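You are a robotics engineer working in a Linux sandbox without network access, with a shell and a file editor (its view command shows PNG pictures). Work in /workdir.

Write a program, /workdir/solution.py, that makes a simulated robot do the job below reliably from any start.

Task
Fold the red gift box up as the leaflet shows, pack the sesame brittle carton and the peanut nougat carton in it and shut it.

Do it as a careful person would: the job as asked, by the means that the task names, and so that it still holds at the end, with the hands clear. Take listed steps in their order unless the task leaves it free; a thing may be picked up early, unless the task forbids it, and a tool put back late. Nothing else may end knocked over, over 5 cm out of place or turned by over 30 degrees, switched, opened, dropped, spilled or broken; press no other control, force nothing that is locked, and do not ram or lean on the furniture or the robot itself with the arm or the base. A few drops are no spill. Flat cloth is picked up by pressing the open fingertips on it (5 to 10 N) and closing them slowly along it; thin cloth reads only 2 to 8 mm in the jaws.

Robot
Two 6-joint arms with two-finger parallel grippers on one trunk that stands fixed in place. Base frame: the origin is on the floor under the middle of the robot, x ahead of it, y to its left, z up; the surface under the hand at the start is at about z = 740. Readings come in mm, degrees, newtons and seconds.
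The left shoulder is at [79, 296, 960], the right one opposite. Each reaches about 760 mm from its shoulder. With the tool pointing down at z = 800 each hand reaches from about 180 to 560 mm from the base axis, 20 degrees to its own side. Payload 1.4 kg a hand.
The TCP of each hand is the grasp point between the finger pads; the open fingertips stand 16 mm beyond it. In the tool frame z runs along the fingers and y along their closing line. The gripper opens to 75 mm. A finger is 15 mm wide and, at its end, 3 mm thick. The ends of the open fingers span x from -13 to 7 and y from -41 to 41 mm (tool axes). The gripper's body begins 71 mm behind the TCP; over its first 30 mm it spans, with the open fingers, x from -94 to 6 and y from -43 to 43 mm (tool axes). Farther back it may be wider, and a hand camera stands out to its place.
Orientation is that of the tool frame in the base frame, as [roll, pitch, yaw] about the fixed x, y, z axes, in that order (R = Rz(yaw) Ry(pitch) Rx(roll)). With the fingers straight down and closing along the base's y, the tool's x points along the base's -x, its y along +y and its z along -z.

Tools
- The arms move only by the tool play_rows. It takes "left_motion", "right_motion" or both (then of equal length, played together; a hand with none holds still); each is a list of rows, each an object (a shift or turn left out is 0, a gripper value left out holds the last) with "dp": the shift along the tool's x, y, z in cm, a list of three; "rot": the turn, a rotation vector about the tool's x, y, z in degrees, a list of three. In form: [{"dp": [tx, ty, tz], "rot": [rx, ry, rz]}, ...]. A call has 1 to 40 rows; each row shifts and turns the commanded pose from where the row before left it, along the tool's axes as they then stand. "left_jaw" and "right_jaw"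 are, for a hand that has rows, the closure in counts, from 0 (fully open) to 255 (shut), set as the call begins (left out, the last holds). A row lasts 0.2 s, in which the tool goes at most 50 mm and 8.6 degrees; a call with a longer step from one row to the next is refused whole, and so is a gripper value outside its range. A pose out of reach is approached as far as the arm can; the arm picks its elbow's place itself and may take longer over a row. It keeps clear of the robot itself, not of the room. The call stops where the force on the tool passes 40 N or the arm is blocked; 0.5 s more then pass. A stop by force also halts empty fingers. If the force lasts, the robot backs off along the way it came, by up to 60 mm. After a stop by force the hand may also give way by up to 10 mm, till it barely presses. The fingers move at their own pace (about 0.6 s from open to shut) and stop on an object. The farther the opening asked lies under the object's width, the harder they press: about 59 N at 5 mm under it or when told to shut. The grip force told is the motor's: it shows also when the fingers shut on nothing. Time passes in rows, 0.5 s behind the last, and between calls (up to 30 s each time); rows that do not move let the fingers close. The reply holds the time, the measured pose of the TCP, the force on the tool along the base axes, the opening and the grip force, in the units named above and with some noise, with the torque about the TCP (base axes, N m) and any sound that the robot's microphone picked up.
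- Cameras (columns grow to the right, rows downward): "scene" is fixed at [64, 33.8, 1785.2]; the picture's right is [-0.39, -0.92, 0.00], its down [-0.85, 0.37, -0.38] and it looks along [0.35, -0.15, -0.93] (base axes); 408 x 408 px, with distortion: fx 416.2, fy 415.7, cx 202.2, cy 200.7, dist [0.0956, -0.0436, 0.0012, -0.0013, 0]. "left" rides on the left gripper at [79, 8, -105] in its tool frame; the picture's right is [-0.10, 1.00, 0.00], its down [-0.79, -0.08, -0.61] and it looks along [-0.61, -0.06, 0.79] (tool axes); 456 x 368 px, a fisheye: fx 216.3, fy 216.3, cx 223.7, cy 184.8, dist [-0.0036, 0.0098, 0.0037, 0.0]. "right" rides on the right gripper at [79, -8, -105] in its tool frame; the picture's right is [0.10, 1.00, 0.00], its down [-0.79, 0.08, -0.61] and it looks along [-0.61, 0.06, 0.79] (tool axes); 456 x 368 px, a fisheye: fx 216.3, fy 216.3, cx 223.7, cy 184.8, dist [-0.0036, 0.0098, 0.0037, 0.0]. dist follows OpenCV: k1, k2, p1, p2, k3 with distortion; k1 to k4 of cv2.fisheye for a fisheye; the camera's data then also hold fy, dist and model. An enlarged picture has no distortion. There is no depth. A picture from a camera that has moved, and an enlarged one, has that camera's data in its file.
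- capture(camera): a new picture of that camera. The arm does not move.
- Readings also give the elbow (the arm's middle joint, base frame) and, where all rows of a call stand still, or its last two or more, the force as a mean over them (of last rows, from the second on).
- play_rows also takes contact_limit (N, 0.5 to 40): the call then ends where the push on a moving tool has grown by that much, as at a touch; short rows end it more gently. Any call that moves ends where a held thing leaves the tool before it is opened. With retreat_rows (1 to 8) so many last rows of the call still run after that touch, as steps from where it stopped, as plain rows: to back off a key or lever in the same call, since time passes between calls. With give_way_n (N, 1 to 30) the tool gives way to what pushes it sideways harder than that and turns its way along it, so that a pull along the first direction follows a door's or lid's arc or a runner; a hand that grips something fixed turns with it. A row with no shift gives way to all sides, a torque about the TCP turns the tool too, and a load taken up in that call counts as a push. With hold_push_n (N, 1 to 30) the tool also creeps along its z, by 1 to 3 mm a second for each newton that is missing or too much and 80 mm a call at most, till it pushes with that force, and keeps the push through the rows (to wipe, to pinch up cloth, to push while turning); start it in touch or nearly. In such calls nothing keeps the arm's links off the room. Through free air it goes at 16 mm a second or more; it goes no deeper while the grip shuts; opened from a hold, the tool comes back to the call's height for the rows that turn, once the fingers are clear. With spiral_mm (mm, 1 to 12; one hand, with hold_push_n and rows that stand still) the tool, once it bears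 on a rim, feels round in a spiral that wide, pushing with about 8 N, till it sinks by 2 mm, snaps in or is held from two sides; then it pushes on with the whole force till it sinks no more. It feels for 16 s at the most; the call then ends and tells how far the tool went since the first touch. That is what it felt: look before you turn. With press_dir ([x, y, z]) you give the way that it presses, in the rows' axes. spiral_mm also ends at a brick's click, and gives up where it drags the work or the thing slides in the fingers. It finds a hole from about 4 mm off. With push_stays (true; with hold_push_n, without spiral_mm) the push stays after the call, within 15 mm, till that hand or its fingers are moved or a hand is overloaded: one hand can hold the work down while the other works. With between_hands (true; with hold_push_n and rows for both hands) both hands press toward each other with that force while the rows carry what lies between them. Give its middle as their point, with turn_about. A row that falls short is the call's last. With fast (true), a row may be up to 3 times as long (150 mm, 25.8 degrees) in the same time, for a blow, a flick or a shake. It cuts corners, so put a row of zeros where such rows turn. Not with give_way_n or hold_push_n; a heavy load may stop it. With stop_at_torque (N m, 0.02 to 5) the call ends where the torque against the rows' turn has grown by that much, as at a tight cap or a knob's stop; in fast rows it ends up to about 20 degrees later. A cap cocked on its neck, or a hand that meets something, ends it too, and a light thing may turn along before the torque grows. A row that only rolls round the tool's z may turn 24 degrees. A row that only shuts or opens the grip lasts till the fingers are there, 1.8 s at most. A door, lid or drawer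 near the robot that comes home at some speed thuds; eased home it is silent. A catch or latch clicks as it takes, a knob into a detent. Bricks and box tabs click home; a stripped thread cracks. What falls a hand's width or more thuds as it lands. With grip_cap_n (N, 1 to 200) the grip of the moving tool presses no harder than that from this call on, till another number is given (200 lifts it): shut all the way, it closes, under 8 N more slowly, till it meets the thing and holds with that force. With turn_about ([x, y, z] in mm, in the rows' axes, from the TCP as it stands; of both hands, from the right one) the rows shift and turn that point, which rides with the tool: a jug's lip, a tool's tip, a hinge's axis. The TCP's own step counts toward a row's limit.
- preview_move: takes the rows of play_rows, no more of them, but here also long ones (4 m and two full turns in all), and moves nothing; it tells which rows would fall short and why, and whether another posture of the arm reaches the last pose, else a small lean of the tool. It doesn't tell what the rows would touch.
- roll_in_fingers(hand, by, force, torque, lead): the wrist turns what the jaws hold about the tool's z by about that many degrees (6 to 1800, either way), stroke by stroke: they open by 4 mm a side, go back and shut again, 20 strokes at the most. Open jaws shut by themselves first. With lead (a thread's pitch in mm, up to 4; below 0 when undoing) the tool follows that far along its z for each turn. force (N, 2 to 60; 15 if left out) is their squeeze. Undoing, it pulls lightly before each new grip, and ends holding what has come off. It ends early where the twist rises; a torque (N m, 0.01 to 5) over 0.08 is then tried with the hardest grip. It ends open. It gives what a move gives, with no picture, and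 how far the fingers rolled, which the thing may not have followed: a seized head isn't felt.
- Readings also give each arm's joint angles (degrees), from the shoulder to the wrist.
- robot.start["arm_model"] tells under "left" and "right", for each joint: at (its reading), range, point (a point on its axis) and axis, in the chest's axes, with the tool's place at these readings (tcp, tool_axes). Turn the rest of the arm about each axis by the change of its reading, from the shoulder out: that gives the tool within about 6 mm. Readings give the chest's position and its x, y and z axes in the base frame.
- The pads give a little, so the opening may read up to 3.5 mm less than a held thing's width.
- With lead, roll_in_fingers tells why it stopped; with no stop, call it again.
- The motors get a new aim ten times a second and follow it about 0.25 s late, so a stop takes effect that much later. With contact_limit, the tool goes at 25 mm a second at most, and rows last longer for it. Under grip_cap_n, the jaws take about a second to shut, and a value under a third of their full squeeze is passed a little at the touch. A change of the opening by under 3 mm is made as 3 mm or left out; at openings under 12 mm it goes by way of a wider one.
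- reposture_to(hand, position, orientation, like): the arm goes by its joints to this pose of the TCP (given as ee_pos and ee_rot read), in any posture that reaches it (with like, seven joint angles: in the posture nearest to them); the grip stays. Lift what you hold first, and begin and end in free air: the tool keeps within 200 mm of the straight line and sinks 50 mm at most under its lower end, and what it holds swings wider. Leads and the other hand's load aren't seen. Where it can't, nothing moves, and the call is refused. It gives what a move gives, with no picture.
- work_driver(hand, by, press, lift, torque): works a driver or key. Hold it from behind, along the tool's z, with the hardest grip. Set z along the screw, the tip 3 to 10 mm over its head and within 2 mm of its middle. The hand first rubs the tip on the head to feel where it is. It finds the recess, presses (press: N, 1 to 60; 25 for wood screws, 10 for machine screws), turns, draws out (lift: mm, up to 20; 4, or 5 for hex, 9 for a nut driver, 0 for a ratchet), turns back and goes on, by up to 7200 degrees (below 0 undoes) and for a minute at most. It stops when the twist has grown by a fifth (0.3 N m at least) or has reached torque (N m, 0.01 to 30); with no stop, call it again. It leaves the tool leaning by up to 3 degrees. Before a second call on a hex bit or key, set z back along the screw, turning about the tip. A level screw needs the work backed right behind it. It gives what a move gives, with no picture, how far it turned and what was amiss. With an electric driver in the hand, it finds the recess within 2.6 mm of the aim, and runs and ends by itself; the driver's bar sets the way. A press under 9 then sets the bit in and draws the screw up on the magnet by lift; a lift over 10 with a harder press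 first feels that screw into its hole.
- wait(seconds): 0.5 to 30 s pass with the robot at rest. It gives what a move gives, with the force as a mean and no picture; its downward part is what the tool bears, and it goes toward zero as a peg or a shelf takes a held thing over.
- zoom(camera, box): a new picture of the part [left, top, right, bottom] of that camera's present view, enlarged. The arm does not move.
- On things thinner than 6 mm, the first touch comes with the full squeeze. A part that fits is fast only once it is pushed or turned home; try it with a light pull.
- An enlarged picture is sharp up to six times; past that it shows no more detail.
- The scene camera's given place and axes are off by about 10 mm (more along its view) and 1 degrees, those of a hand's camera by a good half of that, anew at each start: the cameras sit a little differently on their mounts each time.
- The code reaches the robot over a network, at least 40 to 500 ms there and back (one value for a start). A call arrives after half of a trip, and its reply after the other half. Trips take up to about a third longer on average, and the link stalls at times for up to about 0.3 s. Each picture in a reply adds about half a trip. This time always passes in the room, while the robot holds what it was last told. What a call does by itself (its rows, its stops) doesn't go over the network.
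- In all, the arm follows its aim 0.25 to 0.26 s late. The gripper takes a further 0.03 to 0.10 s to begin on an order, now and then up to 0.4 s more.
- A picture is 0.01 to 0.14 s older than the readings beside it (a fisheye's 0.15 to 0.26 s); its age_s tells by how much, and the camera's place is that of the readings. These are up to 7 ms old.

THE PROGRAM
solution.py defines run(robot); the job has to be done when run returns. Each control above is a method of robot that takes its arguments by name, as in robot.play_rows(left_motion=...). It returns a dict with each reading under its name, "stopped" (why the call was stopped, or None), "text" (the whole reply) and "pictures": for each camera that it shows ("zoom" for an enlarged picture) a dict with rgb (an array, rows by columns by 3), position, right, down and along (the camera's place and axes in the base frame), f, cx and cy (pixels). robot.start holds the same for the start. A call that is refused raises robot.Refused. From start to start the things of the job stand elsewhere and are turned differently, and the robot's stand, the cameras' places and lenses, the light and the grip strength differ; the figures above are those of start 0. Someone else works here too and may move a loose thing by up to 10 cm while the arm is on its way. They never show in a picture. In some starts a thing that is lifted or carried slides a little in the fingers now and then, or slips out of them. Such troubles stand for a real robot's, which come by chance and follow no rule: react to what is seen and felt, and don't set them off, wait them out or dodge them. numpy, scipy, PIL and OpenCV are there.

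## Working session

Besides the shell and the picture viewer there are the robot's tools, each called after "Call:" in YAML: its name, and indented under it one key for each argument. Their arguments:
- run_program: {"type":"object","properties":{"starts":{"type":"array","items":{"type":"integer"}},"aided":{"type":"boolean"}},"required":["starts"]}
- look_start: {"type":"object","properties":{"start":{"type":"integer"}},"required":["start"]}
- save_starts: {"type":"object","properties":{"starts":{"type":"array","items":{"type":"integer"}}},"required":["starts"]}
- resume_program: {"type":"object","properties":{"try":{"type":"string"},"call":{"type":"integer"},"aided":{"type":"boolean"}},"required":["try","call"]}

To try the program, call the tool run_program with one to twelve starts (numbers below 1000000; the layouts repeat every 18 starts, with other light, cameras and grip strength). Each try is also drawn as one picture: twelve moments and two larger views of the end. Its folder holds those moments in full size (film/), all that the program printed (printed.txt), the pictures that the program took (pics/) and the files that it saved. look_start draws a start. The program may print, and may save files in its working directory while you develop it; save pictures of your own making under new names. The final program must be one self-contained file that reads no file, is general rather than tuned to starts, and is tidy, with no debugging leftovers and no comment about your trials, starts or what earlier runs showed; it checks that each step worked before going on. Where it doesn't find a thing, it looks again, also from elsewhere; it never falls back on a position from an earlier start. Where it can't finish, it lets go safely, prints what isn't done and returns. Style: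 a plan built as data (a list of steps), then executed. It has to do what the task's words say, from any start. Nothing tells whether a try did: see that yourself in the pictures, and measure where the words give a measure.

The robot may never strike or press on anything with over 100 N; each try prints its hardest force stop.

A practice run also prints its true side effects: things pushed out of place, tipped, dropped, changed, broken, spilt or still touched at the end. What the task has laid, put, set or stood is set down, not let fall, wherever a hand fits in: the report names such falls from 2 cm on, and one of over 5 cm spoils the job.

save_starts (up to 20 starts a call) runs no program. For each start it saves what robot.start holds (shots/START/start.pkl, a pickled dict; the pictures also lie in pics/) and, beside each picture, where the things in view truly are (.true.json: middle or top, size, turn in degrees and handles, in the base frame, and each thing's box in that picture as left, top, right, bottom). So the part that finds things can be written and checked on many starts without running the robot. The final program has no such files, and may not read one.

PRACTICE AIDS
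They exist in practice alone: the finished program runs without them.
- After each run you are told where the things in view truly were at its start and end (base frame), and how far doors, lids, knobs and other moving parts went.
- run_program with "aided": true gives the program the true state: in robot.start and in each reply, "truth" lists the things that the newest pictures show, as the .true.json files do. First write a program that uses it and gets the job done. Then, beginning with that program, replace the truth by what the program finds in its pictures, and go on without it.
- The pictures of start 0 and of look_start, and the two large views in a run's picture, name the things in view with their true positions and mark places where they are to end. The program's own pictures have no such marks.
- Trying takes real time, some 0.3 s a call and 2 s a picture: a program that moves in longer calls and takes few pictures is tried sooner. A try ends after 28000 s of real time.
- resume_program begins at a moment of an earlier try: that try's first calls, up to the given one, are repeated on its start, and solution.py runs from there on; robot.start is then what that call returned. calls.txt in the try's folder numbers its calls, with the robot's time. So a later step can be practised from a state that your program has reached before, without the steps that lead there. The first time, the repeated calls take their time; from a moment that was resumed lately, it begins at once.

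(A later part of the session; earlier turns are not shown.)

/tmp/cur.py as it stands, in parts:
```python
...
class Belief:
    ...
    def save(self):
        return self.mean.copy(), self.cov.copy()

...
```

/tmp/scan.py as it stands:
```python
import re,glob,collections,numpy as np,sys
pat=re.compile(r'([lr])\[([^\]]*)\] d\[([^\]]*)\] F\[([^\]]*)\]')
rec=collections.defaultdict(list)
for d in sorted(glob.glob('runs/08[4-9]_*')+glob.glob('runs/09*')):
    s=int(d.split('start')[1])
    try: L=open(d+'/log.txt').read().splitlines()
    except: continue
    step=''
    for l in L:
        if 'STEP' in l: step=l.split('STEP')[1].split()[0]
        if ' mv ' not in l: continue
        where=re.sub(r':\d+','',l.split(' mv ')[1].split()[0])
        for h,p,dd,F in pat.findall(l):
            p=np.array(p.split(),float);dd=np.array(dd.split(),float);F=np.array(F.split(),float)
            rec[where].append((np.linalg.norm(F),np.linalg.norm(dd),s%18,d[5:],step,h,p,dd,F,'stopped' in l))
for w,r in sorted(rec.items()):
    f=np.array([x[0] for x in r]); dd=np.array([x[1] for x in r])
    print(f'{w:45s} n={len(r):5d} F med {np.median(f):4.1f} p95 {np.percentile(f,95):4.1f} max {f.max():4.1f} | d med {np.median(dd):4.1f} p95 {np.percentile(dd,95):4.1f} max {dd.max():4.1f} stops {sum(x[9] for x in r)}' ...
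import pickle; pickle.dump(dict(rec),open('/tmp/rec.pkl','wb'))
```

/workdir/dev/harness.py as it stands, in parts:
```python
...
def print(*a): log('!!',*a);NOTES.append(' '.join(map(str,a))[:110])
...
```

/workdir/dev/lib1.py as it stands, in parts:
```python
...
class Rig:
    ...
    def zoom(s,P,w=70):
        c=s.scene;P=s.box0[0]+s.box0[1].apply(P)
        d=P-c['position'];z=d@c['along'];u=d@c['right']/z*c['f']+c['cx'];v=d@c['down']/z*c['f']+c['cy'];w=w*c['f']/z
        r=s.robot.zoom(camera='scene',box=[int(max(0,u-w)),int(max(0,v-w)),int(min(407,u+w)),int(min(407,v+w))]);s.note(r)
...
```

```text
truly, at the end (base frame, mm): red gift box middle [360.0, -6.0, 741.0], turned -89.0 degrees; red gift box inside top [364.0, -5.0, 742.0], turned -89.0 degrees; red gift box right wall top middle [361.0, -82.0, 799.0], turned to 87.5 degrees (shut 90.0, open 0.0); red gift box left wall top middle [358.0, 71.0, 799.0], turned to 87.5 degrees (shut 90.0, open 0.0); red gift box left front ear middle [327.0, 70.0, 769.0], turned to 89.5 degrees (shut 90.0, open 0.0); red gift box right outer wall middle [362.0, -84.0, 770.0], turned to 89.5 degrees (shut 90.0, open 0.0); red gift box left outer wall middle [358.0, 73.0, 770.0], turned to 89.5 degrees (shut 90.0, open 0.0); red gift box right inner wall middle [361.0, -79.0, 771.0], turned to 91.7 degrees (shut 90.0, open 0.0); red gift box left inner wall middle [358.0, 68.0, 771.0], turned to 91.8 degrees (shut 90.0, open 0.0); red gift box left back ear middle [387.0, 71.0, 768.0], turned to 89.5 degrees (shut 90.0, open 0.0); red gift box lid middle [359.0, -6.0, 797.0], turned to 90.9 degrees (shut 90.0, open 0.0); red gift box front wall middle [306.0, -7.0, 770.0], turned to 89.1 degrees (shut 90.0, open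 0.0); green lead middle [322.0, 290.0, 742.0]; green round plug middle [442.0, 268.0, 746.0], turned -90.0 degrees; green flat plug middle [441.0, 312.0, 745.0], turned -90.0 degrees; purple lead middle [322.0, 400.0, 742.0]
truly, parts that move: red gift box back wall turns from 90 (shut) to 0 (open) degrees: -0 at the start, -0.5 to 92.1 on the way, 91.3 at the end; red gift box right outer wall turns from 90 (shut) to 0 (open) degrees: -0 at the start, -2.9 to 90.5 on the way, 89.5 at the end; red gift box right back ear turns from 90 (shut) to 0 (open) degrees: 0 at the start, -44.5 to 166.2 on the way, 89.5 at the end; red gift box front wall turns from 90 (shut) to 0 (open) degrees: 0 at the start, 0 to 144.2 on the way, 89.1 at the end; red gift box right wall top turns from 90 (shut) to 0 (open) degrees: 0 at the start, -0.3 to 103.7 on the way, 87.5 at the end; red gift box right front ear turns from 90 (shut) to 0 (open) degrees: -0 at the start, -6.7 to 158.8 on the way, 89.5 at the end; red gift box left outer wall turns from 90 (shut) to 0 (open) degrees: -0 at the start, -0.4 to 90.5 on the way, 89.5 at the end; red gift box left back ear turns from 90 (shut) to 0 (open) degrees: 0 at the start, -44.5 to 160.4 on the way, 89.5 at the end
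OK step 20 t=1135 real=1934

start 6013: the program ran to its end; ended at 1271 s after 618 calls; force stops 0; side effects: none; picture: runs/095_start6013/film.png
truly, at the start (base frame, mm): red gift box middle [292.0, -57.0, 741.0], turned -81.0 degrees; sesame brittle carton middle [280.0, 253.0, 749.0], turned -171.0 degrees; red gift box inside top [296.0, -56.0, 742.0], turned -81.0 degrees; peanut nougat carton middle [453.0, 182.0, 749.0], turned -118.0 degrees; red gift box back wall middle [373.0, -44.0, 741.0], turned to -0.0 degrees (shut 90.0, open 0.0); red gift box right outer wall middle [309.0, -163.0, 741.0], turned to -0.0 degrees (shut 90.0, open 0.0); red gift box right back ear middle [388.0, -142.0, 741.0], turned to 0.0 degrees (shut 90.0, open 0.0); red gift box right wall top middle [314.0, -194.0, 741.0], turned to 0.0 degrees (shut 90.0, open 0.0); red gift box front wall middle [211.0, -70.0, 741.0], turned to 0.0 degrees (shut 90.0, open 0.0); red gift box right front ear middle [228.0, -168.0, 741.0], turned to -0.0 degrees (shut 90.0, open 0.0); red gift box right inner wall middle [319.0, -224.0, 741.0], turned to 0.0 degrees (shut 90.0, open 0.0); red gift box lid middle [454.0, -31.0, 741.0], turned to -0.0 degrees (shut 90.0, open 0.0); red gift box left outer wall middle [275.0, 49.0, 741.0], turned to -0.0 degrees (shut 90.0, open 0.0); red gift box left back ear middle [356.0, 54.0, 741.0], turned to 0.0 degrees (shut 90.0, open 0.0); red gift box right lid wing middle [470.0, -121.0, 741.0], turned to 0.0 degrees (shut 90.0, open 0.0); red gift box left inner wall middle [265.0, 110.0, 741.0], turned to 0.0 degrees (shut 90.0, open 0.0)
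truly, at the end (base frame, mm): red gift box middle [369.0, -6.0, 741.0], turned -91.0 degrees; red gift box right wall top middle [369.0, -83.0, 799.0], turned to 87.8 degrees (shut 90.0, open 0.0); red gift box left wall top middle [370.0, 70.0, 799.0], turned to 87.0 degrees (shut 90.0, open 0.0); red gift box right front ear middle [338.0, -82.0, 769.0], turned to 89.5 degrees (shut 90.0, open 0.0); red gift box right outer wall middle [369.0, -85.0, 770.0], turned to 89.5 degrees (shut 90.0, open 0.0); red gift box left outer wall middle [370.0, 72.0, 770.0], turned to 89.5 degrees (shut 90.0, open 0.0); red gift box right inner wall middle [369.0, -80.0, 771.0], turned to 91.5 degrees (shut 90.0, open 0.0); red gift box left inner wall middle [370.0, 67.0, 771.0], turned to 92.3 degrees (shut 90.0, open 0.0); red gift box right back ear middle [398.0, -83.0, 768.0], turned to 89.5 degrees (shut 90.0, open 0.0); red gift box lid middle [369.0, -6.0, 797.0], turned to 90.7 degrees (shut 90.0, open 0.0); red gift box front wall middle [316.0, -6.0, 770.0], turned to 89.1 degrees (shut 90.0, open 0.0); red gift box back wall middle [422.0, -7.0, 770.0], turned to 91.3 degrees (shut 90.0, open 0.0); green round plug middle [392.0, 368.0, 746.0], turned -90.0 degrees; green lead middle [272.0, 390.0, 742.0]; green flat plug middle [391.0, 412.0, 745.0], turned -90.0 degrees; price ticket middle [286.0, -490.0, 768.0], turned -90.0 degrees
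truly, parts that move: red gift box back wall turns from 90 (shut) to 0 (open) degrees: -0 at the start, -0.2 to 92.1 on the way, 91.3 at the end; red gift box right outer wall turns from 90 (shut) to 0 (open) degrees: -0 at the start, -1 to 90.5 on the way, 89.5 at the end; red gift box right back ear turns from 90 (shut) to 0 (open) degrees: 0 at the start, -48.4 to 166.4 on the way, 89.5 at the end; red gift box right wall top turns from 90 (shut) to 0 (open) degrees: 0 at the start, -0.3 to 103.1 on the way, 87.8 at the end; red gift box front wall turns from 90 (shut) to 0 (open) degrees: 0 at the start, 0 to 145.2 on the way, 89.1 at the end; red gift box right front ear turns from 90 (shut) to 0 (open) degrees: -0 at the start, -8.5 to 159.4 on the way, 89.5 at the end; red gift box right inner wall turns from 90 (shut) to 0 (open) degrees: 0 at the start, 0 to 103.8 on the way, 91.5 at the end; red gift box lid turns from 90 (shut) to 0 (open) degrees: -0 at the start, -58.7 to 90.7 on the way, 90.7 at the end
OK step 20 t=1269 real=2089

start 6012: the program ran to its end; ended at 1020 s after 545 calls; force stops 0; side effects: none; picture: runs/095_start6012/film.png
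truly, at the start (base frame, mm): red gift box middle [400.0, -45.0, 741.0], turned -127.0 degrees; sesame brittle carton middle [547.0, 163.0, 749.0], turned -32.0 degrees; red gift box inside top [404.0, -48.0, 742.0], turned -127.0 degrees; peanut nougat carton middle [327.0, 317.0, 749.0], turned -29.0 degrees; price ticket middle [386.0, -440.0, 768.0], turned -90.0 degrees; ticket rest middle [385.0, -440.0, 749.0], turned -90.0 degrees; catch cup middle [335.0, -549.0, 757.0], turned -82.0 degrees; wheel housing middle [465.0, -540.0, 783.0], turned -96.0 degrees; purple lead middle [372.0, 550.0, 742.0]; green lead middle [372.0, 440.0, 742.0]; red gift box right inner wall middle [299.0, -181.0, 741.0], turned to 0.0 degrees (shut 90.0, open 0.0); dispenser stand middle [433.0, -680.0, 790.0], turned -90.0 degrees; red gift box right wall top middle [317.0, -157.0, 741.0], turned to 0.0 degrees (shut 90.0, open 0.0); red gift box right back ear middle [406.0, -173.0, 741.0], turned to 0.0 degrees (shut 90.0, open 0.0); red gift box right lid wing middle [478.0, -218.0, 741.0], turned to 0.0 degrees (shut 90.0, open 0.0); purple round plug middle [492.0, 528.0, 746.0], turned -90.0 degrees
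truly, at the end (base frame, mm): red gift box middle [335.0, -4.0, 741.0], turned -89.0 degrees; red gift box right wall top middle [336.0, -80.0, 799.0], turned to 87.8 degrees (shut 90.0, open 0.0); red gift box left wall top middle [334.0, 72.0, 799.0], turned to 88.0 degrees (shut 90.0, open 0.0); red gift box right lid wing middle [335.0, -74.0, 775.0], turned to 89.0 degrees (shut 90.0, open 0.0); red gift box right outer wall middle [336.0, -83.0, 770.0], turned to 89.5 degrees (shut 90.0, open 0.0); red gift box right inner wall middle [336.0, -77.0, 771.0], turned to 91.5 degrees (shut 90.0, open 0.0); red gift box left outer wall middle [334.0, 74.0, 770.0], turned to 89.5 degrees (shut 90.0, open 0.0); red gift box left inner wall middle [334.0, 69.0, 771.0], turned to 91.3 degrees (shut 90.0, open 0.0); red gift box right back ear middle [366.0, -80.0, 768.0], turned to 89.5 degrees (shut 90.0, open 0.0); red gift box lid middle [335.0, -4.0, 797.0], turned to 90.9 degrees (shut 90.0, open 0.0); red gift box front wall middle [281.0, -5.0, 770.0], turned to 89.1 degrees (shut 90.0, open 0.0); red gift box back wall middle [388.0, -3.0, 770.0], turned to 91.3 degrees (shut 90.0, open 0.0); price ticket middle [386.0, -440.0, 768.0], turned -90.0 degrees; ticket rest middle [385.0, -440.0, 749.0], turned -90.0 degrees; green lead middle [372.0, 440.0, 742.0]; catch cup middle [335.0, -549.0, 757.0], turned -82.0 degrees
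truly, parts that move: red gift box right inner wall turns from 90 (shut) to 0 (open) degrees: 0 at the start, 0 to 110.2 on the way, 91.5 at the end; red gift box right wall top turns from 90 (shut) to 0 (open) degrees: 0 at the start, -0.3 to 103.2 on the way, 87.8 at the end; red gift box right back ear turns from 90 (shut) to 0 (open) degrees: 0 at the start, -42.9 to 165.4 on the way, 89.5 at the end; red gift box right lid wing turns from 90 (shut) to 0 (open) degrees: 0 at the start, 0 to 107.8 on the way, 89 at the end; red gift box right outer wall turns from 90 (shut) to 0 (open) degrees: -0 at the start, -2.6 to 90.5 on the way, 89.5 at the end; red gift box right front ear turns from 90 (shut) to 0 (open) degrees: -0 at the start, -9.2 to 161.9 on the way, 89.5 at the end; red gift box left front ear turns from 90 (shut) to 0 (open) degrees: -0 at the start, -9.2 to 161.5 on the way, 89.5 at the end; red gift box back wall turns from 90 (shut) to 0 (open) degrees: -0 at the start, -1.1 to 92 on the way, 91.3 at the end
OK step 20 t=1019 real=1853 again 3

start 6014: the program ran to its end; ended at 1116 s after 547 calls; force stops 0; side effects: none; picture: runs/095_start6014/film.png
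truly, at the start (base frame, mm): red gift box middle [433.0, -195.0, 741.0], turned -114.0 degrees; sesame brittle carton middle [371.0, 37.0, 749.0], turned -6.0 degrees; red gift box inside top [436.0, -197.0, 742.0], turned -114.0 degrees; peanut nougat carton middle [554.0, 164.0, 749.0], turned 149.0 degrees; purple lead middle [422.0, 400.0, 742.0]; red gift box right front ear middle [319.0, -253.0, 741.0], turned to -0.0 degrees (shut 90.0, open 0.0); red gift box front wall middle [358.0, -162.0, 741.0], turned to 0.0 degrees (shut 90.0, open 0.0); red gift box right outer wall middle [389.0, -294.0, 741.0], turned to -0.0 degrees (shut 90.0, open 0.0); red gift box right wall top middle [376.0, -322.0, 741.0], turned to 0.0 degrees (shut 90.0, open 0.0); red gift box right inner wall middle [364.0, -351.0, 741.0], turned to 0.0 degrees (shut 90.0, open 0.0); purple flat plug middle [541.0, 422.0, 745.0], turned -90.0 degrees; green lead middle [422.0, 290.0, 742.0]; purple round plug middle [542.0, 378.0, 746.0], turned -90.0 degrees; red gift box left front ear middle [399.0, -72.0, 741.0], turned to -0.0 degrees (shut 90.0, open 0.0); red gift box right back ear middle [466.0, -319.0, 741.0], turned to 0.0 degrees (shut 90.0, open 0.0); red gift box back wall middle [508.0, -229.0, 741.0], turned to -0.0 degrees (shut 90.0, open 0.0)
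truly, at the end (base frame, mm): sesame brittle carton middle [372.0, -10.0, 751.0], turned 90.0 degrees; red gift box right wall top middle [340.0, -84.0, 799.0], turned to 87.5 degrees (shut 90.0, open 0.0); red gift box left wall top middle [340.0, 68.0, 799.0], turned to 87.9 degrees (shut 90.0, open 0.0); red gift box left front ear middle [310.0, 68.0, 769.0], turned to 89.5 degrees (shut 90.0, open 0.0); red gift box right outer wall middle [340.0, -86.0, 770.0], turned to 89.5 degrees (shut 90.0, open 0.0); red gift box right inner wall middle [340.0, -81.0, 771.0], turned to 91.8 degrees (shut 90.0, open 0.0); red gift box left outer wall middle [340.0, 71.0, 770.0], turned to 89.5 degrees (shut 90.0, open 0.0); red gift box left inner wall middle [340.0, 66.0, 771.0], turned to 91.4 degrees (shut 90.0, open 0.0); red gift box lid middle [340.0, -8.0, 797.0], turned to 90.9 degrees (shut 90.0, open 0.0); red gift box front wall middle [286.0, -8.0, 770.0], turned to 89.1 degrees (shut 90.0, open 0.0); green lead middle [422.0, 290.0, 742.0]; green round plug middle [542.0, 268.0, 746.0], turned -90.0 degrees; purple lead middle [422.0, 400.0, 742.0]; green flat plug middle [541.0, 312.0, 745.0], turned -90.0 degrees
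truly, parts that move: red gift box right front ear turns from 90 (shut) to 0 (open) degrees: -0 at the start, -9.5 to 161.5 on the way, 89.5 at the end; red gift box front wall turns from 90 (shut) to 0 (open) degrees: 0 at the start, 0 to 145.7 on the way, 89.1 at the end; red gift box right outer wall turns from 90 (shut) to 0 (open) degrees: -0 at the start, -2.5 to 90.5 on the way, 89.5 at the end; red gift box right wall top turns from 90 (shut) to 0 (open) degrees: 0 at the start, -0.3 to 103.3 on the way, 87.5 at the end; red gift box right inner wall turns from 90 (shut) to 0 (open) degrees: 0 at the start, 0 to 106.1 on the way, 91.8 at the end; red gift box left front ear turns from 90 (shut) to 0 (open) degrees: -0 at the start, -9.5 to 161.4 on the way, 89.5 at the end; red gift box right back ear turns from 90 (shut) to 0 (open) degrees: 0 at the start, -58.5 to 168.4 on the way, 89.5 at the end; red gift box back wall turns from 90 (shut) to 0 (open) degrees: -0 at the start, -0.5 to 92.8 on the way, 91.3 at the end
OK step 20 t=1115 real=1981

start 6016: the program ran to its end; ended at 1303 s after 593 calls; force stops 0; side effects: none; picture: runs/095_start6016/film.png
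truly, at the start (base frame, mm): red gift box middle [332.0, -115.0, 741.0], turned -51.0 degrees; sesame brittle carton middle [278.0, 189.0, 749.0], turned 70.0 degrees; red gift box inside top [335.0, -113.0, 742.0], turned -51.0 degrees; peanut nougat carton middle [383.0, 208.0, 749.0], turned 114.0 degrees; red gift box right outer wall middle [400.0, -199.0, 741.0], turned to -0.0 degrees (shut 90.0, open 0.0); red gift box right front ear middle [332.0, -243.0, 741.0], turned to -0.0 degrees (shut 90.0, open 0.0); red gift box right wall top middle [420.0, -223.0, 741.0], turned to 0.0 degrees (shut 90.0, open 0.0); red gift box front wall middle [269.0, -167.0, 741.0], turned to 0.0 degrees (shut 90.0, open 0.0); purple flat plug middle [391.0, 472.0, 745.0], turned -90.0 degrees; purple lead middle [272.0, 450.0, 742.0]; red gift box right back ear middle [458.0, -142.0, 741.0], turned to 0.0 degrees (shut 90.0, open 0.0); red gift box right inner wall middle [439.0, -247.0, 741.0], turned to 0.0 degrees (shut 90.0, open 0.0); red gift box back wall middle [396.0, -63.0, 741.0], turned to -0.0 degrees (shut 90.0, open 0.0); purple round plug middle [392.0, 428.0, 746.0], turned -90.0 degrees; red gift box left outer wall middle [265.0, -32.0, 741.0], turned to -0.0 degrees (shut 90.0, open 0.0); red gift box left front ear middle [207.0, -89.0, 741.0], turned to -0.0 degrees (shut 90.0, open 0.0)
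truly, at the end (base frame, mm): red gift box middle [346.0, -4.0, 741.0], turned -91.0 degrees; red gift box right wall top middle [345.0, -81.0, 799.0], turned to 87.7 degrees (shut 90.0, open 0.0); red gift box left wall top middle [347.0, 72.0, 799.0], turned to 87.4 degrees (shut 90.0, open 0.0); red gift box right lid wing middle [344.0, -75.0, 777.0], turned to 88.9 degrees (shut 90.0, open 0.0); red gift box right outer wall middle [345.0, -83.0, 770.0], turned to 89.5 degrees (shut 90.0, open 0.0); red gift box left outer wall middle [347.0, 74.0, 770.0], turned to 89.5 degrees (shut 90.0, open 0.0); red gift box right inner wall middle [345.0, -78.0, 771.0], turned to 91.6 degrees (shut 90.0, open 0.0); red gift box right back ear middle [375.0, -81.0, 768.0], turned to 89.5 degrees (shut 90.0, open 0.0); red gift box lid middle [346.0, -4.0, 798.0], turned to 89.6 degrees (shut 90.0, open 0.0); red gift box front wall middle [292.0, -4.0, 770.0], turned to 89.1 degrees (shut 90.0, open 0.0); red gift box back wall middle [399.0, -5.0, 770.0], turned to 91.3 degrees (shut 90.0, open 0.0); green round plug middle [392.0, 318.0, 746.0], turned -90.0 degrees; green lead middle [272.0, 340.0, 742.0]; green flat plug middle [391.0, 362.0, 745.0], turned -90.0 degrees; purple lead middle [272.0, 450.0, 742.0]; gift box leaflet middle [727.0, -163.0, 873.0], turned -89.0 degrees
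truly, parts that move: red gift box right outer wall turns from 90 (shut) to 0 (open) degrees: -0 at the start, -1.9 to 90.5 on the way, 89.5 at the end; red gift box right front ear turns from 90 (shut) to 0 (open) degrees: -0 at the start, -9 to 159.6 on the way, 89.5 at the end; red gift box right wall top turns from 90 (shut) to 0 (open) degrees: 0 at the start, -0.3 to 103.2 on the way, 87.7 at the end; red gift box front wall turns from 90 (shut) to 0 (open) degrees: 0 at the start, 0 to 145.4 on the way, 89.1 at the end; red gift box right back ear turns from 90 (shut) to 0 (open) degrees: 0 at the start, -54.3 to 166.7 on the way, 89.5 at the end; red gift box right inner wall turns from 90 (shut) to 0 (open) degrees: 0 at the start, 0 to 109.4 on the way, 91.6 at the end; red gift box back wall turns from 90 (shut) to 0 (open) degrees: -0 at the start, -0.3 to 91.9 on the way, 91.3 at the end; red gift box left outer wall turns from 90 (shut) to 0 (open) degrees: -0 at the start, -1.7 to 90.5 on the way, 89.5 at the end
OK step 20 t=1301 real=2198

start 6004: the program ran to its end; ended at 1027 s after 546 calls; force stops 0; side effects: none; picture: runs/095_start6004/film.png
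truly, at the start (base frame, mm): red gift box middle [435.0, -26.0, 741.0], turned 158.0 degrees; sesame brittle carton middle [254.0, 164.0, 749.0], turned -81.0 degrees; red gift box inside top [433.0, -30.0, 742.0], turned 158.0 degrees; peanut nougat carton middle [499.0, 225.0, 749.0], turned 158.0 degrees; red gift box right back ear middle [312.0, -63.0, 741.0], turned to 0.0 degrees (shut 90.0, open 0.0); red gift box right lid wing middle [287.0, -144.0, 741.0], turned to 0.0 degrees (shut 90.0, open 0.0); red gift box back wall middle [404.0, -102.0, 741.0], turned to -0.0 degrees (shut 90.0, open 0.0); red gift box lid middle [373.0, -177.0, 741.0], turned to -0.0 degrees (shut 90.0, open 0.0); red gift box right outer wall middle [336.0, 15.0, 741.0], turned to -0.0 degrees (shut 90.0, open 0.0); red gift box right wall top middle [307.0, 27.0, 741.0], turned to 0.0 degrees (shut 90.0, open 0.0); green lead middle [322.0, 390.0, 742.0]; green round plug middle [442.0, 368.0, 746.0], turned -90.0 degrees; red gift box right inner wall middle [278.0, 39.0, 741.0], turned to 0.0 degrees (shut 90.0, open 0.0); red gift box tuck flap middle [343.0, -250.0, 741.0], turned to -0.0 degrees (shut 90.0, open 0.0); green flat plug middle [441.0, 412.0, 745.0], turned -90.0 degrees; red gift box right front ear middle [374.0, 87.0, 741.0], turned to -0.0 degrees (shut 90.0, open 0.0)
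truly, at the end (base frame, mm): red gift box middle [344.0, -2.0, 741.0], turned -91.0 degrees; red gift box right wall top middle [343.0, -78.0, 799.0], turned to 87.6 degrees (shut 90.0, open 0.0); red gift box left wall top middle [346.0, 75.0, 799.0], turned to 88.3 degrees (shut 90.0, open 0.0); red gift box right lid wing middle [342.0, -72.0, 776.0], turned to 88.9 degrees (shut 90.0, open 0.0); red gift box right outer wall middle [343.0, -80.0, 770.0], turned to 89.5 degrees (shut 90.0, open 0.0); red gift box left lid wing middle [344.0, 69.0, 777.0], turned to 88.9 degrees (shut 90.0, open 0.0); red gift box left outer wall middle [346.0, 77.0, 770.0], turned to 89.5 degrees (shut 90.0, open 0.0); red gift box left inner wall middle [346.0, 72.0, 771.0], turned to 91.0 degrees (shut 90.0, open 0.0); red gift box left back ear middle [375.0, 74.0, 768.0], turned to 89.5 degrees (shut 90.0, open 0.0); red gift box lid middle [344.0, -2.0, 798.0], turned to 89.6 degrees (shut 90.0, open 0.0); red gift box front wall middle [290.0, -1.0, 770.0], turned to 89.1 degrees (shut 90.0, open 0.0); red gift box back wall middle [397.0, -3.0, 770.0], turned to 91.3 degrees (shut 90.0, open 0.0); green lead middle [322.0, 390.0, 742.0]; green round plug middle [442.0, 368.0, 746.0], turned -90.0 degrees; green flat plug middle [441.0, 412.0, 745.0], turned -90.0 degrees; ticket rest middle [335.0, -490.0, 749.0], turned -90.0 degrees
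truly, parts that move: red gift box right back ear turns from 90 (shut) to 0 (open) degrees: 0 at the start, -35.8 to 165.5 on the way, 89.5 at the end; red gift box right lid wing turns from 90 (shut) to 0 (open) degrees: 0 at the start, 0 to 108.3 on the way, 88.9 at the end; red gift box back wall turns from 90 (shut) to 0 (open) degrees: -0 at the start, -0.2 to 91.3 on the way, 91.3 at the end; red gift box lid turns from 90 (shut) to 0 (open) degrees: -0 at the start, -59.1 to 89.6 on the way, 89.6 at the end; red gift box right outer wall turns from 90 (shut) to 0 (open) degrees: -0 at the start, -2 to 90.5 on the way, 89.5 at the end; red gift box right wall top turns from 90 (shut) to 0 (open) degrees: 0 at the start, -0.3 to 103.5 on the way, 87.6 at the end; red gift box right inner wall turns from 90 (shut) to 0 (open) degrees: 0 at the start, 0 to 110.3 on the way, 91.6 at the end; red gift box tuck flap turns from 90 (shut) to 0 (open) degrees: -0 at the start, -0.5 to 140.3 on the way, 90 at the end
OK step 20 t=1026 real=1859

start 6006: the program ran to its end; ended at 1029 s after 548 calls; force stops 0; side effects: none; picture: runs/095_start6006/film.png
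truly, at the start (base frame, mm): red gift box middle [405.0, -19.0, 741.0], turned -76.0 degrees; sesame brittle carton middle [329.0, 228.0, 749.0], turned -170.0 degrees; red gift box inside top [409.0, -18.0, 742.0], turned -76.0 degrees; peanut nougat carton middle [376.0, 350.0, 749.0], turned -132.0 degrees; price ticket middle [386.0, -440.0, 768.0], turned -90.0 degrees; ticket rest middle [385.0, -440.0, 749.0], turned -90.0 degrees; red gift box left inner wall middle [364.0, 146.0, 741.0], turned to 0.0 degrees (shut 90.0, open 0.0); catch cup middle [335.0, -549.0, 757.0], turned -82.0 degrees; red gift box left wall top middle [372.0, 116.0, 741.0], turned to 0.0 degrees (shut 90.0, open 0.0); wheel housing middle [465.0, -540.0, 783.0], turned -96.0 degrees; red gift box left outer wall middle [379.0, 85.0, 741.0], turned to -0.0 degrees (shut 90.0, open 0.0); green lead middle [372.0, 440.0, 742.0]; red gift box left back ear middle [460.0, 97.0, 741.0], turned to 0.0 degrees (shut 90.0, open 0.0); green round plug middle [492.0, 418.0, 746.0], turned -90.0 degrees; red gift box left front ear middle [303.0, 58.0, 741.0], turned to -0.0 degrees (shut 90.0, open 0.0); red gift box left lid wing middle [543.0, 110.0, 741.0], turned to 0.0 degrees (shut 90.0, open 0.0)
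truly, at the end (base frame, mm): red gift box middle [355.0, -4.0, 741.0], turned -89.0 degrees; red gift box right wall top middle [357.0, -80.0, 799.0], turned to 88.0 degrees (shut 90.0, open 0.0); red gift box left wall top middle [354.0, 73.0, 799.0], turned to 88.1 degrees (shut 90.0, open 0.0); red gift box right lid wing middle [356.0, -74.0, 775.0], turned to 89.0 degrees (shut 90.0, open 0.0); red gift box right outer wall middle [357.0, -82.0, 770.0], turned to 89.5 degrees (shut 90.0, open 0.0); red gift box right inner wall middle [357.0, -77.0, 771.0], turned to 91.3 degrees (shut 90.0, open 0.0); red gift box left outer wall middle [354.0, 75.0, 770.0], turned to 89.5 degrees (shut 90.0, open 0.0); red gift box left inner wall middle [354.0, 70.0, 771.0], turned to 91.2 degrees (shut 90.0, open 0.0); red gift box right back ear middle [386.0, -79.0, 768.0], turned to 89.5 degrees (shut 90.0, open 0.0); red gift box lid middle [355.0, -4.0, 797.0], turned to 90.9 degrees (shut 90.0, open 0.0); red gift box front wall middle [301.0, -5.0, 770.0], turned to 89.1 degrees (shut 90.0, open 0.0); red gift box back wall middle [408.0, -3.0, 770.0], turned to 91.3 degrees (shut 90.0, open 0.0); price ticket middle [386.0, -440.0, 768.0], turned -90.0 degrees; ticket rest middle [385.0, -440.0, 749.0], turned -90.0 degrees; green lead middle [372.0, 440.0, 742.0]; catch cup middle [335.0, -549.0, 757.0], turned -82.0 degrees
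truly, parts that move: red gift box left inner wall turns from 90 (shut) to 0 (open) degrees: 0 at the start, -0.4 to 111.1 on the way, 91.2 at the end; red gift box left wall top turns from 90 (shut) to 0 (open) degrees: 0 at the start, -0.5 to 100.4 on the way, 88.1 at the end; red gift box left outer wall turns from 90 (shut) to 0 (open) degrees: -0 at the start, -2 to 90.5 on the way, 89.5 at the end; red gift box left back ear turns from 90 (shut) to 0 (open) degrees: 0 at the start, -62.9 to 161.2 on the way, 89.5 at the end; red gift box left front ear turns from 90 (shut) to 0 (open) degrees: -0 at the start, -8.1 to 162.3 on the way, 89.5 at the end; red gift box left lid wing turns from 90 (shut) to 0 (open) degrees: 0 at the start, 0 to 107.2 on the way, 89 at the end; red gift box right front ear turns from 90 (shut) to 0 (open) degrees: -0 at the start, -8.1 to 162.3 on the way, 89.5 at the end; red gift box right wall top turns from 90 (shut) to 0 (open) degrees: 0 at the start, -0.3 to 102.9 on the way, 88 at the end
OK step 20 t=1029 real=1862
```

```bash
cd /workdir; grep -E "fold_ear:[0-9]+  l\[-10[0-9] +1[01][0-9]" runs/095_*/log.txt | cut -c1-130; grep -h '!!' runs/095_*/log.txt | cut -c1-200; sed -i "s#glob.glob('runs/08\[4-9\]_\*')+glob.glob('runs/09\*')#glob.glob(sys.argv[1])#" /tmp/scan.py; python3 /tmp/scan.py 'runs/095*' | awk '{ if ($(NF-10)+0>10 || $(NF-2)+0>12) print }'; for d in runs/095*; do tail -3 $d/log.txt | head -1 | cut -c1-160; grep -E "carton find_carton.*set_down" $d/log.txt | tail -2 | cut -c50-160; done
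```

```text
runs/095_start6000/log.txt: 330  672   mv fold_ear:1778  l[-101  111   20] d[ 1 -1  0] F[ 1 -2  3] o0.0 g41  
runs/095_start6004/log.txt: 294  534   mv fold_ear:1778  l[-101  111   20] d[ 0 -1 -3] F[-1 -3  3] o0.0 g42  
runs/095_start6006/log.txt: 294  531   mv fold_ear:1778  l[-101  111   20] d[-1 -1 -2] F[ 0 -3  2] o0.0 g45  
runs/095_start6009/log.txt: 320  598   mv fold_ear:1778  l[-101  111   20] d[-5  1  6] F[ -6 -12  11] o0.0 g43  
runs/095_start6010/log.txt: 404  673   mv fold_ear:1778  l[-101  111   20] d[ 0 -1 -2] F[-1 -4  3] o0.0 g39  
runs/095_start6011/log.txt: 343  620   mv fold_ear:1778  l[-101  111   20] d[ 0 -2  0] F[-1 -2  2] o0.0 g39  
runs/095_start6012/log.txt: 293  532   mv fold_ear:1778  l[-101  111   20] d[-1 -2 -1] F[-2 -2  2] o0.0 g45  
runs/095_start6013/log.txt: 375  742   mv fold_ear:1778  l[-101  111   20] d[ 0 -2 -1] F[-1 -1  2] o0.0 g39  
runs/095_start6014/log.txt: 307  604   mv fold_ear:1778  l[-101  111   20] d[ 0 -2 -2] F[-1 -3  2] o0.0 g45  
runs/095_start6015/log.txt: 357  633   mv fold_ear:1778  l[-101  111   20] d[-1 -1 -1] F[-1 -3  2] o0.0 g44  
runs/095_start6016/log.txt: 328  708   mv fold_ear:1778  l[-101  111   20] d[ 0  0 -1] F[-1  0  2] o0.0 g36  
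runs/095_start6027/log.txt: 318  585   mv fold_ear:1778  l[-101  111   20] d[-5  0  6] F[ -8 -13  12] o0.0 g45  
 131  201 !! again lift the front wall
bend<raise_back_wall                          n=  143 F med  7.1 p95 20.3 max 25.1 | d med  9.7 p95 16.6 max 20.6 stops 0
bend<raise_front_wall                         n=   36 F med  5.4 p95  8.5 max 10.5 | d med  4.3 p95  5.5 max  6.2 stops 0
carry<park                                    n=   22 F med  2.6 p95  7.3 max  9.3 | d med  3.9 p95 12.1 max 12.2 stops 0
carry<take                                    n=   46 F med  3.2 p95  4.4 max  6.1 | d med  5.1 p95 11.8 max 15.0 stops 0
drag<arrange                                  n=  830 F med  2.4 p95  9.3 max 14.5 | d med  2.4 p95  6.5 max 23.1 stops 0
fold_ear                                      n=  144 F med  3.0 p95  4.7 max 19.4 | d med  2.8 p95  5.8 max  7.9 stops 0
pin<fold_ear                                  n=   96 F med 11.9 p95 27.7 max 29.4 | d med  4.1 p95  7.2 max  8.8 stops 0
pin<pinch_flat_wing                           n=   48 F med 10.0 p95 26.6 max 28.2 | d med  4.1 p95  8.1 max  9.1 stops 0
pin<raise_back_wall                           n=    6 F med 11.2 p95 24.1 max 24.2 | d med  4.0 p95  8.0 max  8.8 stops 0
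pin<raise_front_wall                          n=   24 F med 11.2 p95 26.1 max 27.4 | d med  4.0 p95  6.8 max  7.5 stops 0
press_tabs_home<lock_side_wall                n=  147 F med  4.6 p95 15.1 max 16.3 | d med  3.6 p95  8.6 max 16.7 stops 0
prise<lift_front_wall                         n=  155 F med 10.4 p95 20.2 max 21.3 | d med  2.8 p95  5.0 max  6.6 stops 0
prise<lift_wing                               n=  132 F med 10.1 p95 16.6 max 18.5 | d med  3.0 p95  4.7 max  5.7 stops 0
 579 1223   mv watch:1242  l[-150  -40  150] d[-1 -2  0] F[0 2 0] o74.6 r[150 -40 150] d[ 0 -2  0] F[-1  2  0] o74.6  
 sesame 1 (array([375.2, -22. ,  91.5]), np.float64(18.0)) None
 peanut 1 (array([323.7, -15.4,  91. ]), np.float64(18.0)) None
 542 1025   mv watch:1242  l[-150  -40  150] d[0 0 1] F[-1  1  0] o74.9 r[150 -40 150] d[-2  2  2] F[-1  2  0] o74.9  
 sesame 1 (array([378.9,  -6.4,  89.9]), np.float64(18.0)) None
 peanut 1 (array([329. , -11.9,  90.5]), np.float64(18.0)) None
 544 1027   mv watch:1242  l[-150  -40  150] d[-1  0  0] F[-1  1  1] o74.9 r[150 -40 150] d[-1  1  2] F[0 2 0] o74.5  
 sesame 1 (array([376.2, -13. ,  89.5]), np.float64(18.0)) None
 peanut 1 (array([325.1,  -9.4,  90.2]), np.float64(18.0)) None
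 582 1119   mv watch:1242  l[-150  -40  150] d[1 1 2] F[0 2 0] o75.1 r[150 -40 150] d[-1 -1  2] F[-1  2  0] o74.5  
 sesame 1 (array([383.6,   1.7,  91.7]), np.float64(18.0)) None
 peanut 1 (array([331. ,   3. ,  90.1]), np.float64(18.0)) None
 653 1158   mv watch:1242  l[-150  -40  150] d[0 0 1] F[0 3 1] o74.6 r[150 -40 150] d[0 2 2] F[-1  1  0] o75.0  
 sesame 1 (array([392.5, -10.3,  89.9]), np.float64(18.0)) None
 peanut 1 (array([340.7, -11.3,  90.4]), np.float64(18.0)) None
 605 1133   mv watch:1242  l[-150  -40  150] d[ 2 -1  2] F[1 2 0] o74.7 r[150 -40 150] d[-3  1  2] F[-1  2 -1] o75.1  
 sesame 1 (array([376.6,  -9.1, -89.2]), np.float64(18.0)) None
 peanut 1 (array([326.9, -37.4,  91. ]), np.float64(18.0)) None
 541 1018   mv watch:1242  l[-150  -40  150] d[ 0 -2  2] F[0 2 1] o74.8 r[150 -40 150] d[-2  2  2] F[-1  1  0] o75.0  
 sesame 1 (array([370. ,  -9.9,  87.3]), np.float64(18.0)) None
 peanut 1 (array([319.2,  -5.8,  88.5]), np.float64(18.0)) None
 614 1267   mv watch:1242  l[-150  -40  150] d[0 0 2] F[1 2 0] o74.5 r[150 -40 150] d[-1 -2  1] F[-1  2  0] o75.1  
 sesame 1 (array([386.6, -25.5,  89.4]), np.float64(18.0)) None
 peanut 1 (array([332.5, -10.3,  89.8]), np.float64(18.0)) None
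 543 1113   mv watch:1242  l[-150  -40  150] d[0 0 1] F[0 2 2] o75.0 r[150 -40 150] d[0 1 2] F[-1  1  1] o74.8  
 sesame 1 (array([383.5,  -0.1, -90.5]), np.float64(18.0)) None
 peanut 1 (array([332.3, -13.4,  92. ]), np.float64(18.0)) None
 606 1130   mv watch:1242  l[-150  -40  150] d[-1  0  1] F[0 1 0] o75.1 r[150 -40 150] d[ 0 -1  1] F[-1  2  1] o75.1  
 sesame 1 (array([382.3, -11. ,  89.4]), np.float64(18.0)) None
 peanut 1 (array([331.6,  -8.1,  91.2]), np.float64(18.0)) None
 589 1299   mv watch:1242  l[-150  -40  150] d[ 1 -2  1] F[0 1 1] o74.9 r[150 -40 150] d[0 2 2] F[-1  2  1] o74.5  
 sesame 1 (array([382.8, -22.2,  90.4]), np.float64(18.0)) None
 peanut 1 (array([331.7, -14.2,  89.6]), np.float64(18.0)) None
 580 1095   mv watch:1242  l[-150  -40  150] d[1 1 2] F[0 2 1] o74.9 r[150 -40 150] d[-1 -1  2] F[-1  2  0] o75.0  
 sesame 1 (array([385. ,   3.8,  91.3]), np.float64(18.0)) None
 peanut 1 (array([331.9,   4.4,  91. ]), np.float64(18.0)) None
```

```bash
cd /workdir; awk '$1>=300 && $1<=322' runs/095_start6009/log.txt | cut -c1-170; sed -n 316,324p runs/095_start6009/calls.txt | cut -c1-200; cp solution.py /tmp/dev_v9.py; cat > solution.py <<'E'
from PIL import Image
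def run(robot):
    for cam in ('scene','left','right'):
        r=robot.capture(camera=cam)
    r=robot.zoom(camera='scene',box=[130,110,250,230])
    print({k:r[k] for k in r if 'ee_' in k or 'force' in k})
E
```

```text
 300  570   mv watch:1242  l[-150  -40  150] d[0 0 2] F[-1  2  1] o75.1 r[150 -40 150] d[-1  1  2] F[0 2 0] o75.1  
 304  572   look  lr 0.98 [374.4  -2.3 269.8]  front=74 back=81 lid=-21 lbe=-31 rfe=86 rbe=85 rw=12
 304  572 STEP 9 fold the left back ear in
 305  575   mv drag:1576<arrange:1540  l[-173  -16   48] d[-1  0  0] F[0 0 1] o0.0 g44 r[173 -16  48] d[ 1 -1 -1] F[0 0 0] o0.0 g40  
 307  575   look drag:1578<arrange:1540 lr 0.98 [375.8  -2.6 269.7]  front=74 back=81 lid=-21 lbe=-31 rfe=87 rbe=85 rw=12
 308  577   mv drag:1581<arrange:1540  l[-174  -18   12] d[ 0 -1 -1] F[1 0 0] o0.0 g43 r[173 -17  12] d[ 1 -2 -1] F[ 0 -1  1] o0.0 g40  
 309  579   mv drag:1582<arrange:1540  l[-174  -18    3] d[ 0 -1  1] F[-1 -2  8] o0.0 g44 r[173 -17   3] d[ 2 -1  2] F[0 1 8] o0.0 g40  
 310  581   mv drag:1583<arrange:1540  l[-146  -53    3] d[-1  1  1] F[-1 -1  4] o0.0 g44 r[201 -51   3] d[-1  3  2] F[-1  0  2] o0.0 g40  
 311  583   mv drag:1584<arrange:1540  l[-146  -53  103] d[-3 -1 -1] F[ 0  1 -2] o0.0 g43 r[201 -51 103] d[-1 -2  0] F[ 0 -1 -3] o0.0 g40  
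 312  585   mv watch:1242<arrange:1542  l[-150  -40  150] d[-1  0  0] F[0 2 0] o75.1 r[150 -40 150] d[-1  0  2] F[0 2 0] o75.1  
 316  587   look arrange:1543 lr 0.98 [349.6 -24.  270. ]  front=75 back=81 lid=-22 lbe=-31 rbe=85 rw=12
 317  590   mv pin:1648<fold_ear:1773  r[179  -5  11] d[ 0 -2  0] F[1 1 2] o75.1  
 318  593   mv pin:1649<fold_ear:1773  r[174  -5   4] d[ 3 -2  0] F[ 2 -4 24] o74.9  
 319  593   look check_unmoved:1281<fold_ear:1774 l 0.99 [349.1 -23.5 269.9]  front=75 back=81 lid=-22 lbe=-31 rfe=87 rbe=85 rw=13
 320  598   mv fold_ear:1778  l[-101  111   20] d[-5  1  6] F[ -6 -12  11] o0.0 g43  
 321  603   mv fold_ear:1779  l[-65  19  25] d[3 2 2] F[-3 -1 -1] o0.0 g44  
 322  604   mv bend:1659<fold_ear:1780  l[-54  25  26] d[4 2 1] F[-4 -1  0] o0.0 g44  
316 587.0 s capture
317 589.6 s play_rows
318 592.9 s play_rows
319 593.0 s capture
320 598.3 s play_rows
321 603.2 s play_rows
322 604.5 s play_rows
323 605.5 s play_rows
324 606.6 s play_rows
```

Call:
resume_program:
  try: "095_start6009"
  call: 320

```text
start 6009: the program ran to its end; ended at 599 s after 4 calls; force stops 0; side effects: gift box right inner is still touched; picture: runs/096_start6009/film.png
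truly, at the start (base frame, mm): red gift box middle [343.0, -192.0, 741.0], turned -88.0 degrees; sesame brittle carton middle [295.0, 74.0, 749.0], turned -57.0 degrees; red gift box inside top [347.0, -192.0, 742.0], turned -88.0 degrees; peanut nougat carton middle [427.0, 17.0, 749.0], turned 129.0 degrees; purple flat plug middle [441.0, 372.0, 745.0], turned -90.0 degrees; purple lead middle [322.0, 350.0, 742.0]; purple round plug middle [442.0, 328.0, 746.0], turned -90.0 degrees; red gift box front wall middle [261.0, -195.0, 741.0], turned to 0.0 degrees (shut 90.0, open 0.0); red gift box right outer wall middle [347.0, -300.0, 741.0], turned to -0.0 degrees (shut 90.0, open 0.0); red gift box right front ear middle [266.0, -295.0, 741.0], turned to -0.0 degrees (shut 90.0, open 0.0); red gift box back wall middle [426.0, -189.0, 741.0], turned to -0.0 degrees (shut 90.0, open 0.0); green flat plug middle [441.0, 262.0, 745.0], turned -90.0 degrees; red gift box right wall top middle [348.0, -331.0, 741.0], turned to 0.0 degrees (shut 90.0, open 0.0); red gift box right back ear middle [428.0, -288.0, 741.0], turned to 0.0 degrees (shut 90.0, open 0.0); red gift box left outer wall middle [339.0, -85.0, 741.0], turned to -0.0 degrees (shut 90.0, open 0.0); green lead middle [322.0, 240.0, 742.0]
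truly, at the end (base frame, mm): red gift box middle [357.0, -21.0, 741.0], turned -90.0 degrees; sesame brittle carton middle [291.0, -456.0, 749.0], turned 180.0 degrees; red gift box inside top [361.0, -21.0, 742.0], turned -90.0 degrees; peanut nougat carton middle [426.0, -462.0, 749.0], turned -1.0 degrees; red gift box right inner wall middle [359.0, -191.0, 741.0], turned to 0.1 degrees (shut 90.0, open 0.0); red gift box left back ear middle [426.0, 76.0, 766.0], turned to -29.5 degrees (shut 90.0, open 0.0); red gift box right wall top middle [358.0, -160.0, 741.0], turned to -0.1 degrees (shut 90.0, open 0.0); red gift box left lid wing middle [447.0, 71.0, 844.0], turned to 0.0 degrees (shut 90.0, open 0.0); red gift box right outer wall middle [358.0, -129.0, 741.0], turned to -0.0 degrees (shut 90.0, open 0.0); red gift box right front ear middle [320.0, -100.0, 774.0], turned to 82.7 degrees (shut 90.0, open 0.0); red gift box left outer wall middle [357.0, 86.0, 741.0], turned to -0.0 degrees (shut 90.0, open 0.0); red gift box left wall top middle [356.0, 118.0, 741.0], turned to -0.0 degrees (shut 90.0, open 0.0); red gift box right back ear middle [393.0, -99.0, 772.0], turned to 84.0 degrees (shut 90.0, open 0.0); red gift box left inner wall middle [356.0, 148.0, 741.0], turned to 0.0 degrees (shut 90.0, open 0.0); green round plug middle [442.0, 218.0, 746.0], turned -90.0 degrees; red gift box back wall middle [415.0, -21.0, 770.0], turned to 81.3 degrees (shut 90.0, open 0.0)
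truly, parts that move: red gift box front wall turns from 90 (shut) to 0 (open) degrees: 0 at the start, 0 to 145.4 on the way, 74.5 at the end; red gift box right outer wall turns from 90 (shut) to 0 (open) degrees: -0 at the start, -2.7 to 1 on the way, -0 at the end; red gift box right front ear turns from 90 (shut) to 0 (open) degrees: -0 at the start, -8.9 to 160.3 on the way, 82.7 at the end; red gift box back wall turns from 90 (shut) to 0 (open) degrees: -0 at the start, -0.2 to 92.6 on the way, 81.3 at the end; red gift box right wall top turns from 90 (shut) to 0 (open) degrees: 0 at the start, -0.1 to 0.2 on the way, -0.1 at the end; red gift box right back ear turns from 90 (shut) to 0 (open) degrees: 0 at the start, -55.1 to 164.4 on the way, 84 at the end; red gift box left outer wall turns from 90 (shut) to 0 (open) degrees: -0 at the start, -3.3 to 4.3 on the way, -0 at the end; red gift box left front ear turns from 90 (shut) to 0 (open) degrees: -0 at the start, -8.9 to 2.3 on the way, -0.8 at the end
{}
```

```bash
cd /workdir; cp /tmp/cur.py solution.py; ls runs/096_start6009/pics runs/096_start6009/film; python3 - <<'E'
from PIL import Image
import glob
fs=sorted(glob.glob('runs/096_start6009/pics/*.png'))[-4:]
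print(fs)
ims=[Image.open(f).convert('RGB') for f in fs]
ims=[i.resize((int(i.width*560/i.height),560)) for i in ims]
o=Image.new('RGB',(1400,1120))
for k,i in enumerate(ims): o.paste(i,(700*(k%2),560*(k//2)))
o.save('/tmp/v.png')
E
```

```text
runs/096_start6009/film:
00_0s.png
01_28s.png
02_56s.png
03_91s.png
04_121s.png
05_154s.png
06_192s.png
07_241s.png
08_301s.png
09_421s.png
10_531s.png
11_599s.png

runs/096_start6009/pics:
366_scene.json
366_scene.png
367_left.json
367_left.png
368_right.json
368_right.png
369_zoom.json
369_zoom.png
['runs/096_start6009/pics/366_scene.png', 'runs/096_start6009/pics/367_left.png', 'runs/096_start6009/pics/368_right.png', 'runs/096_start6009/pics/369_zoom.png']
```

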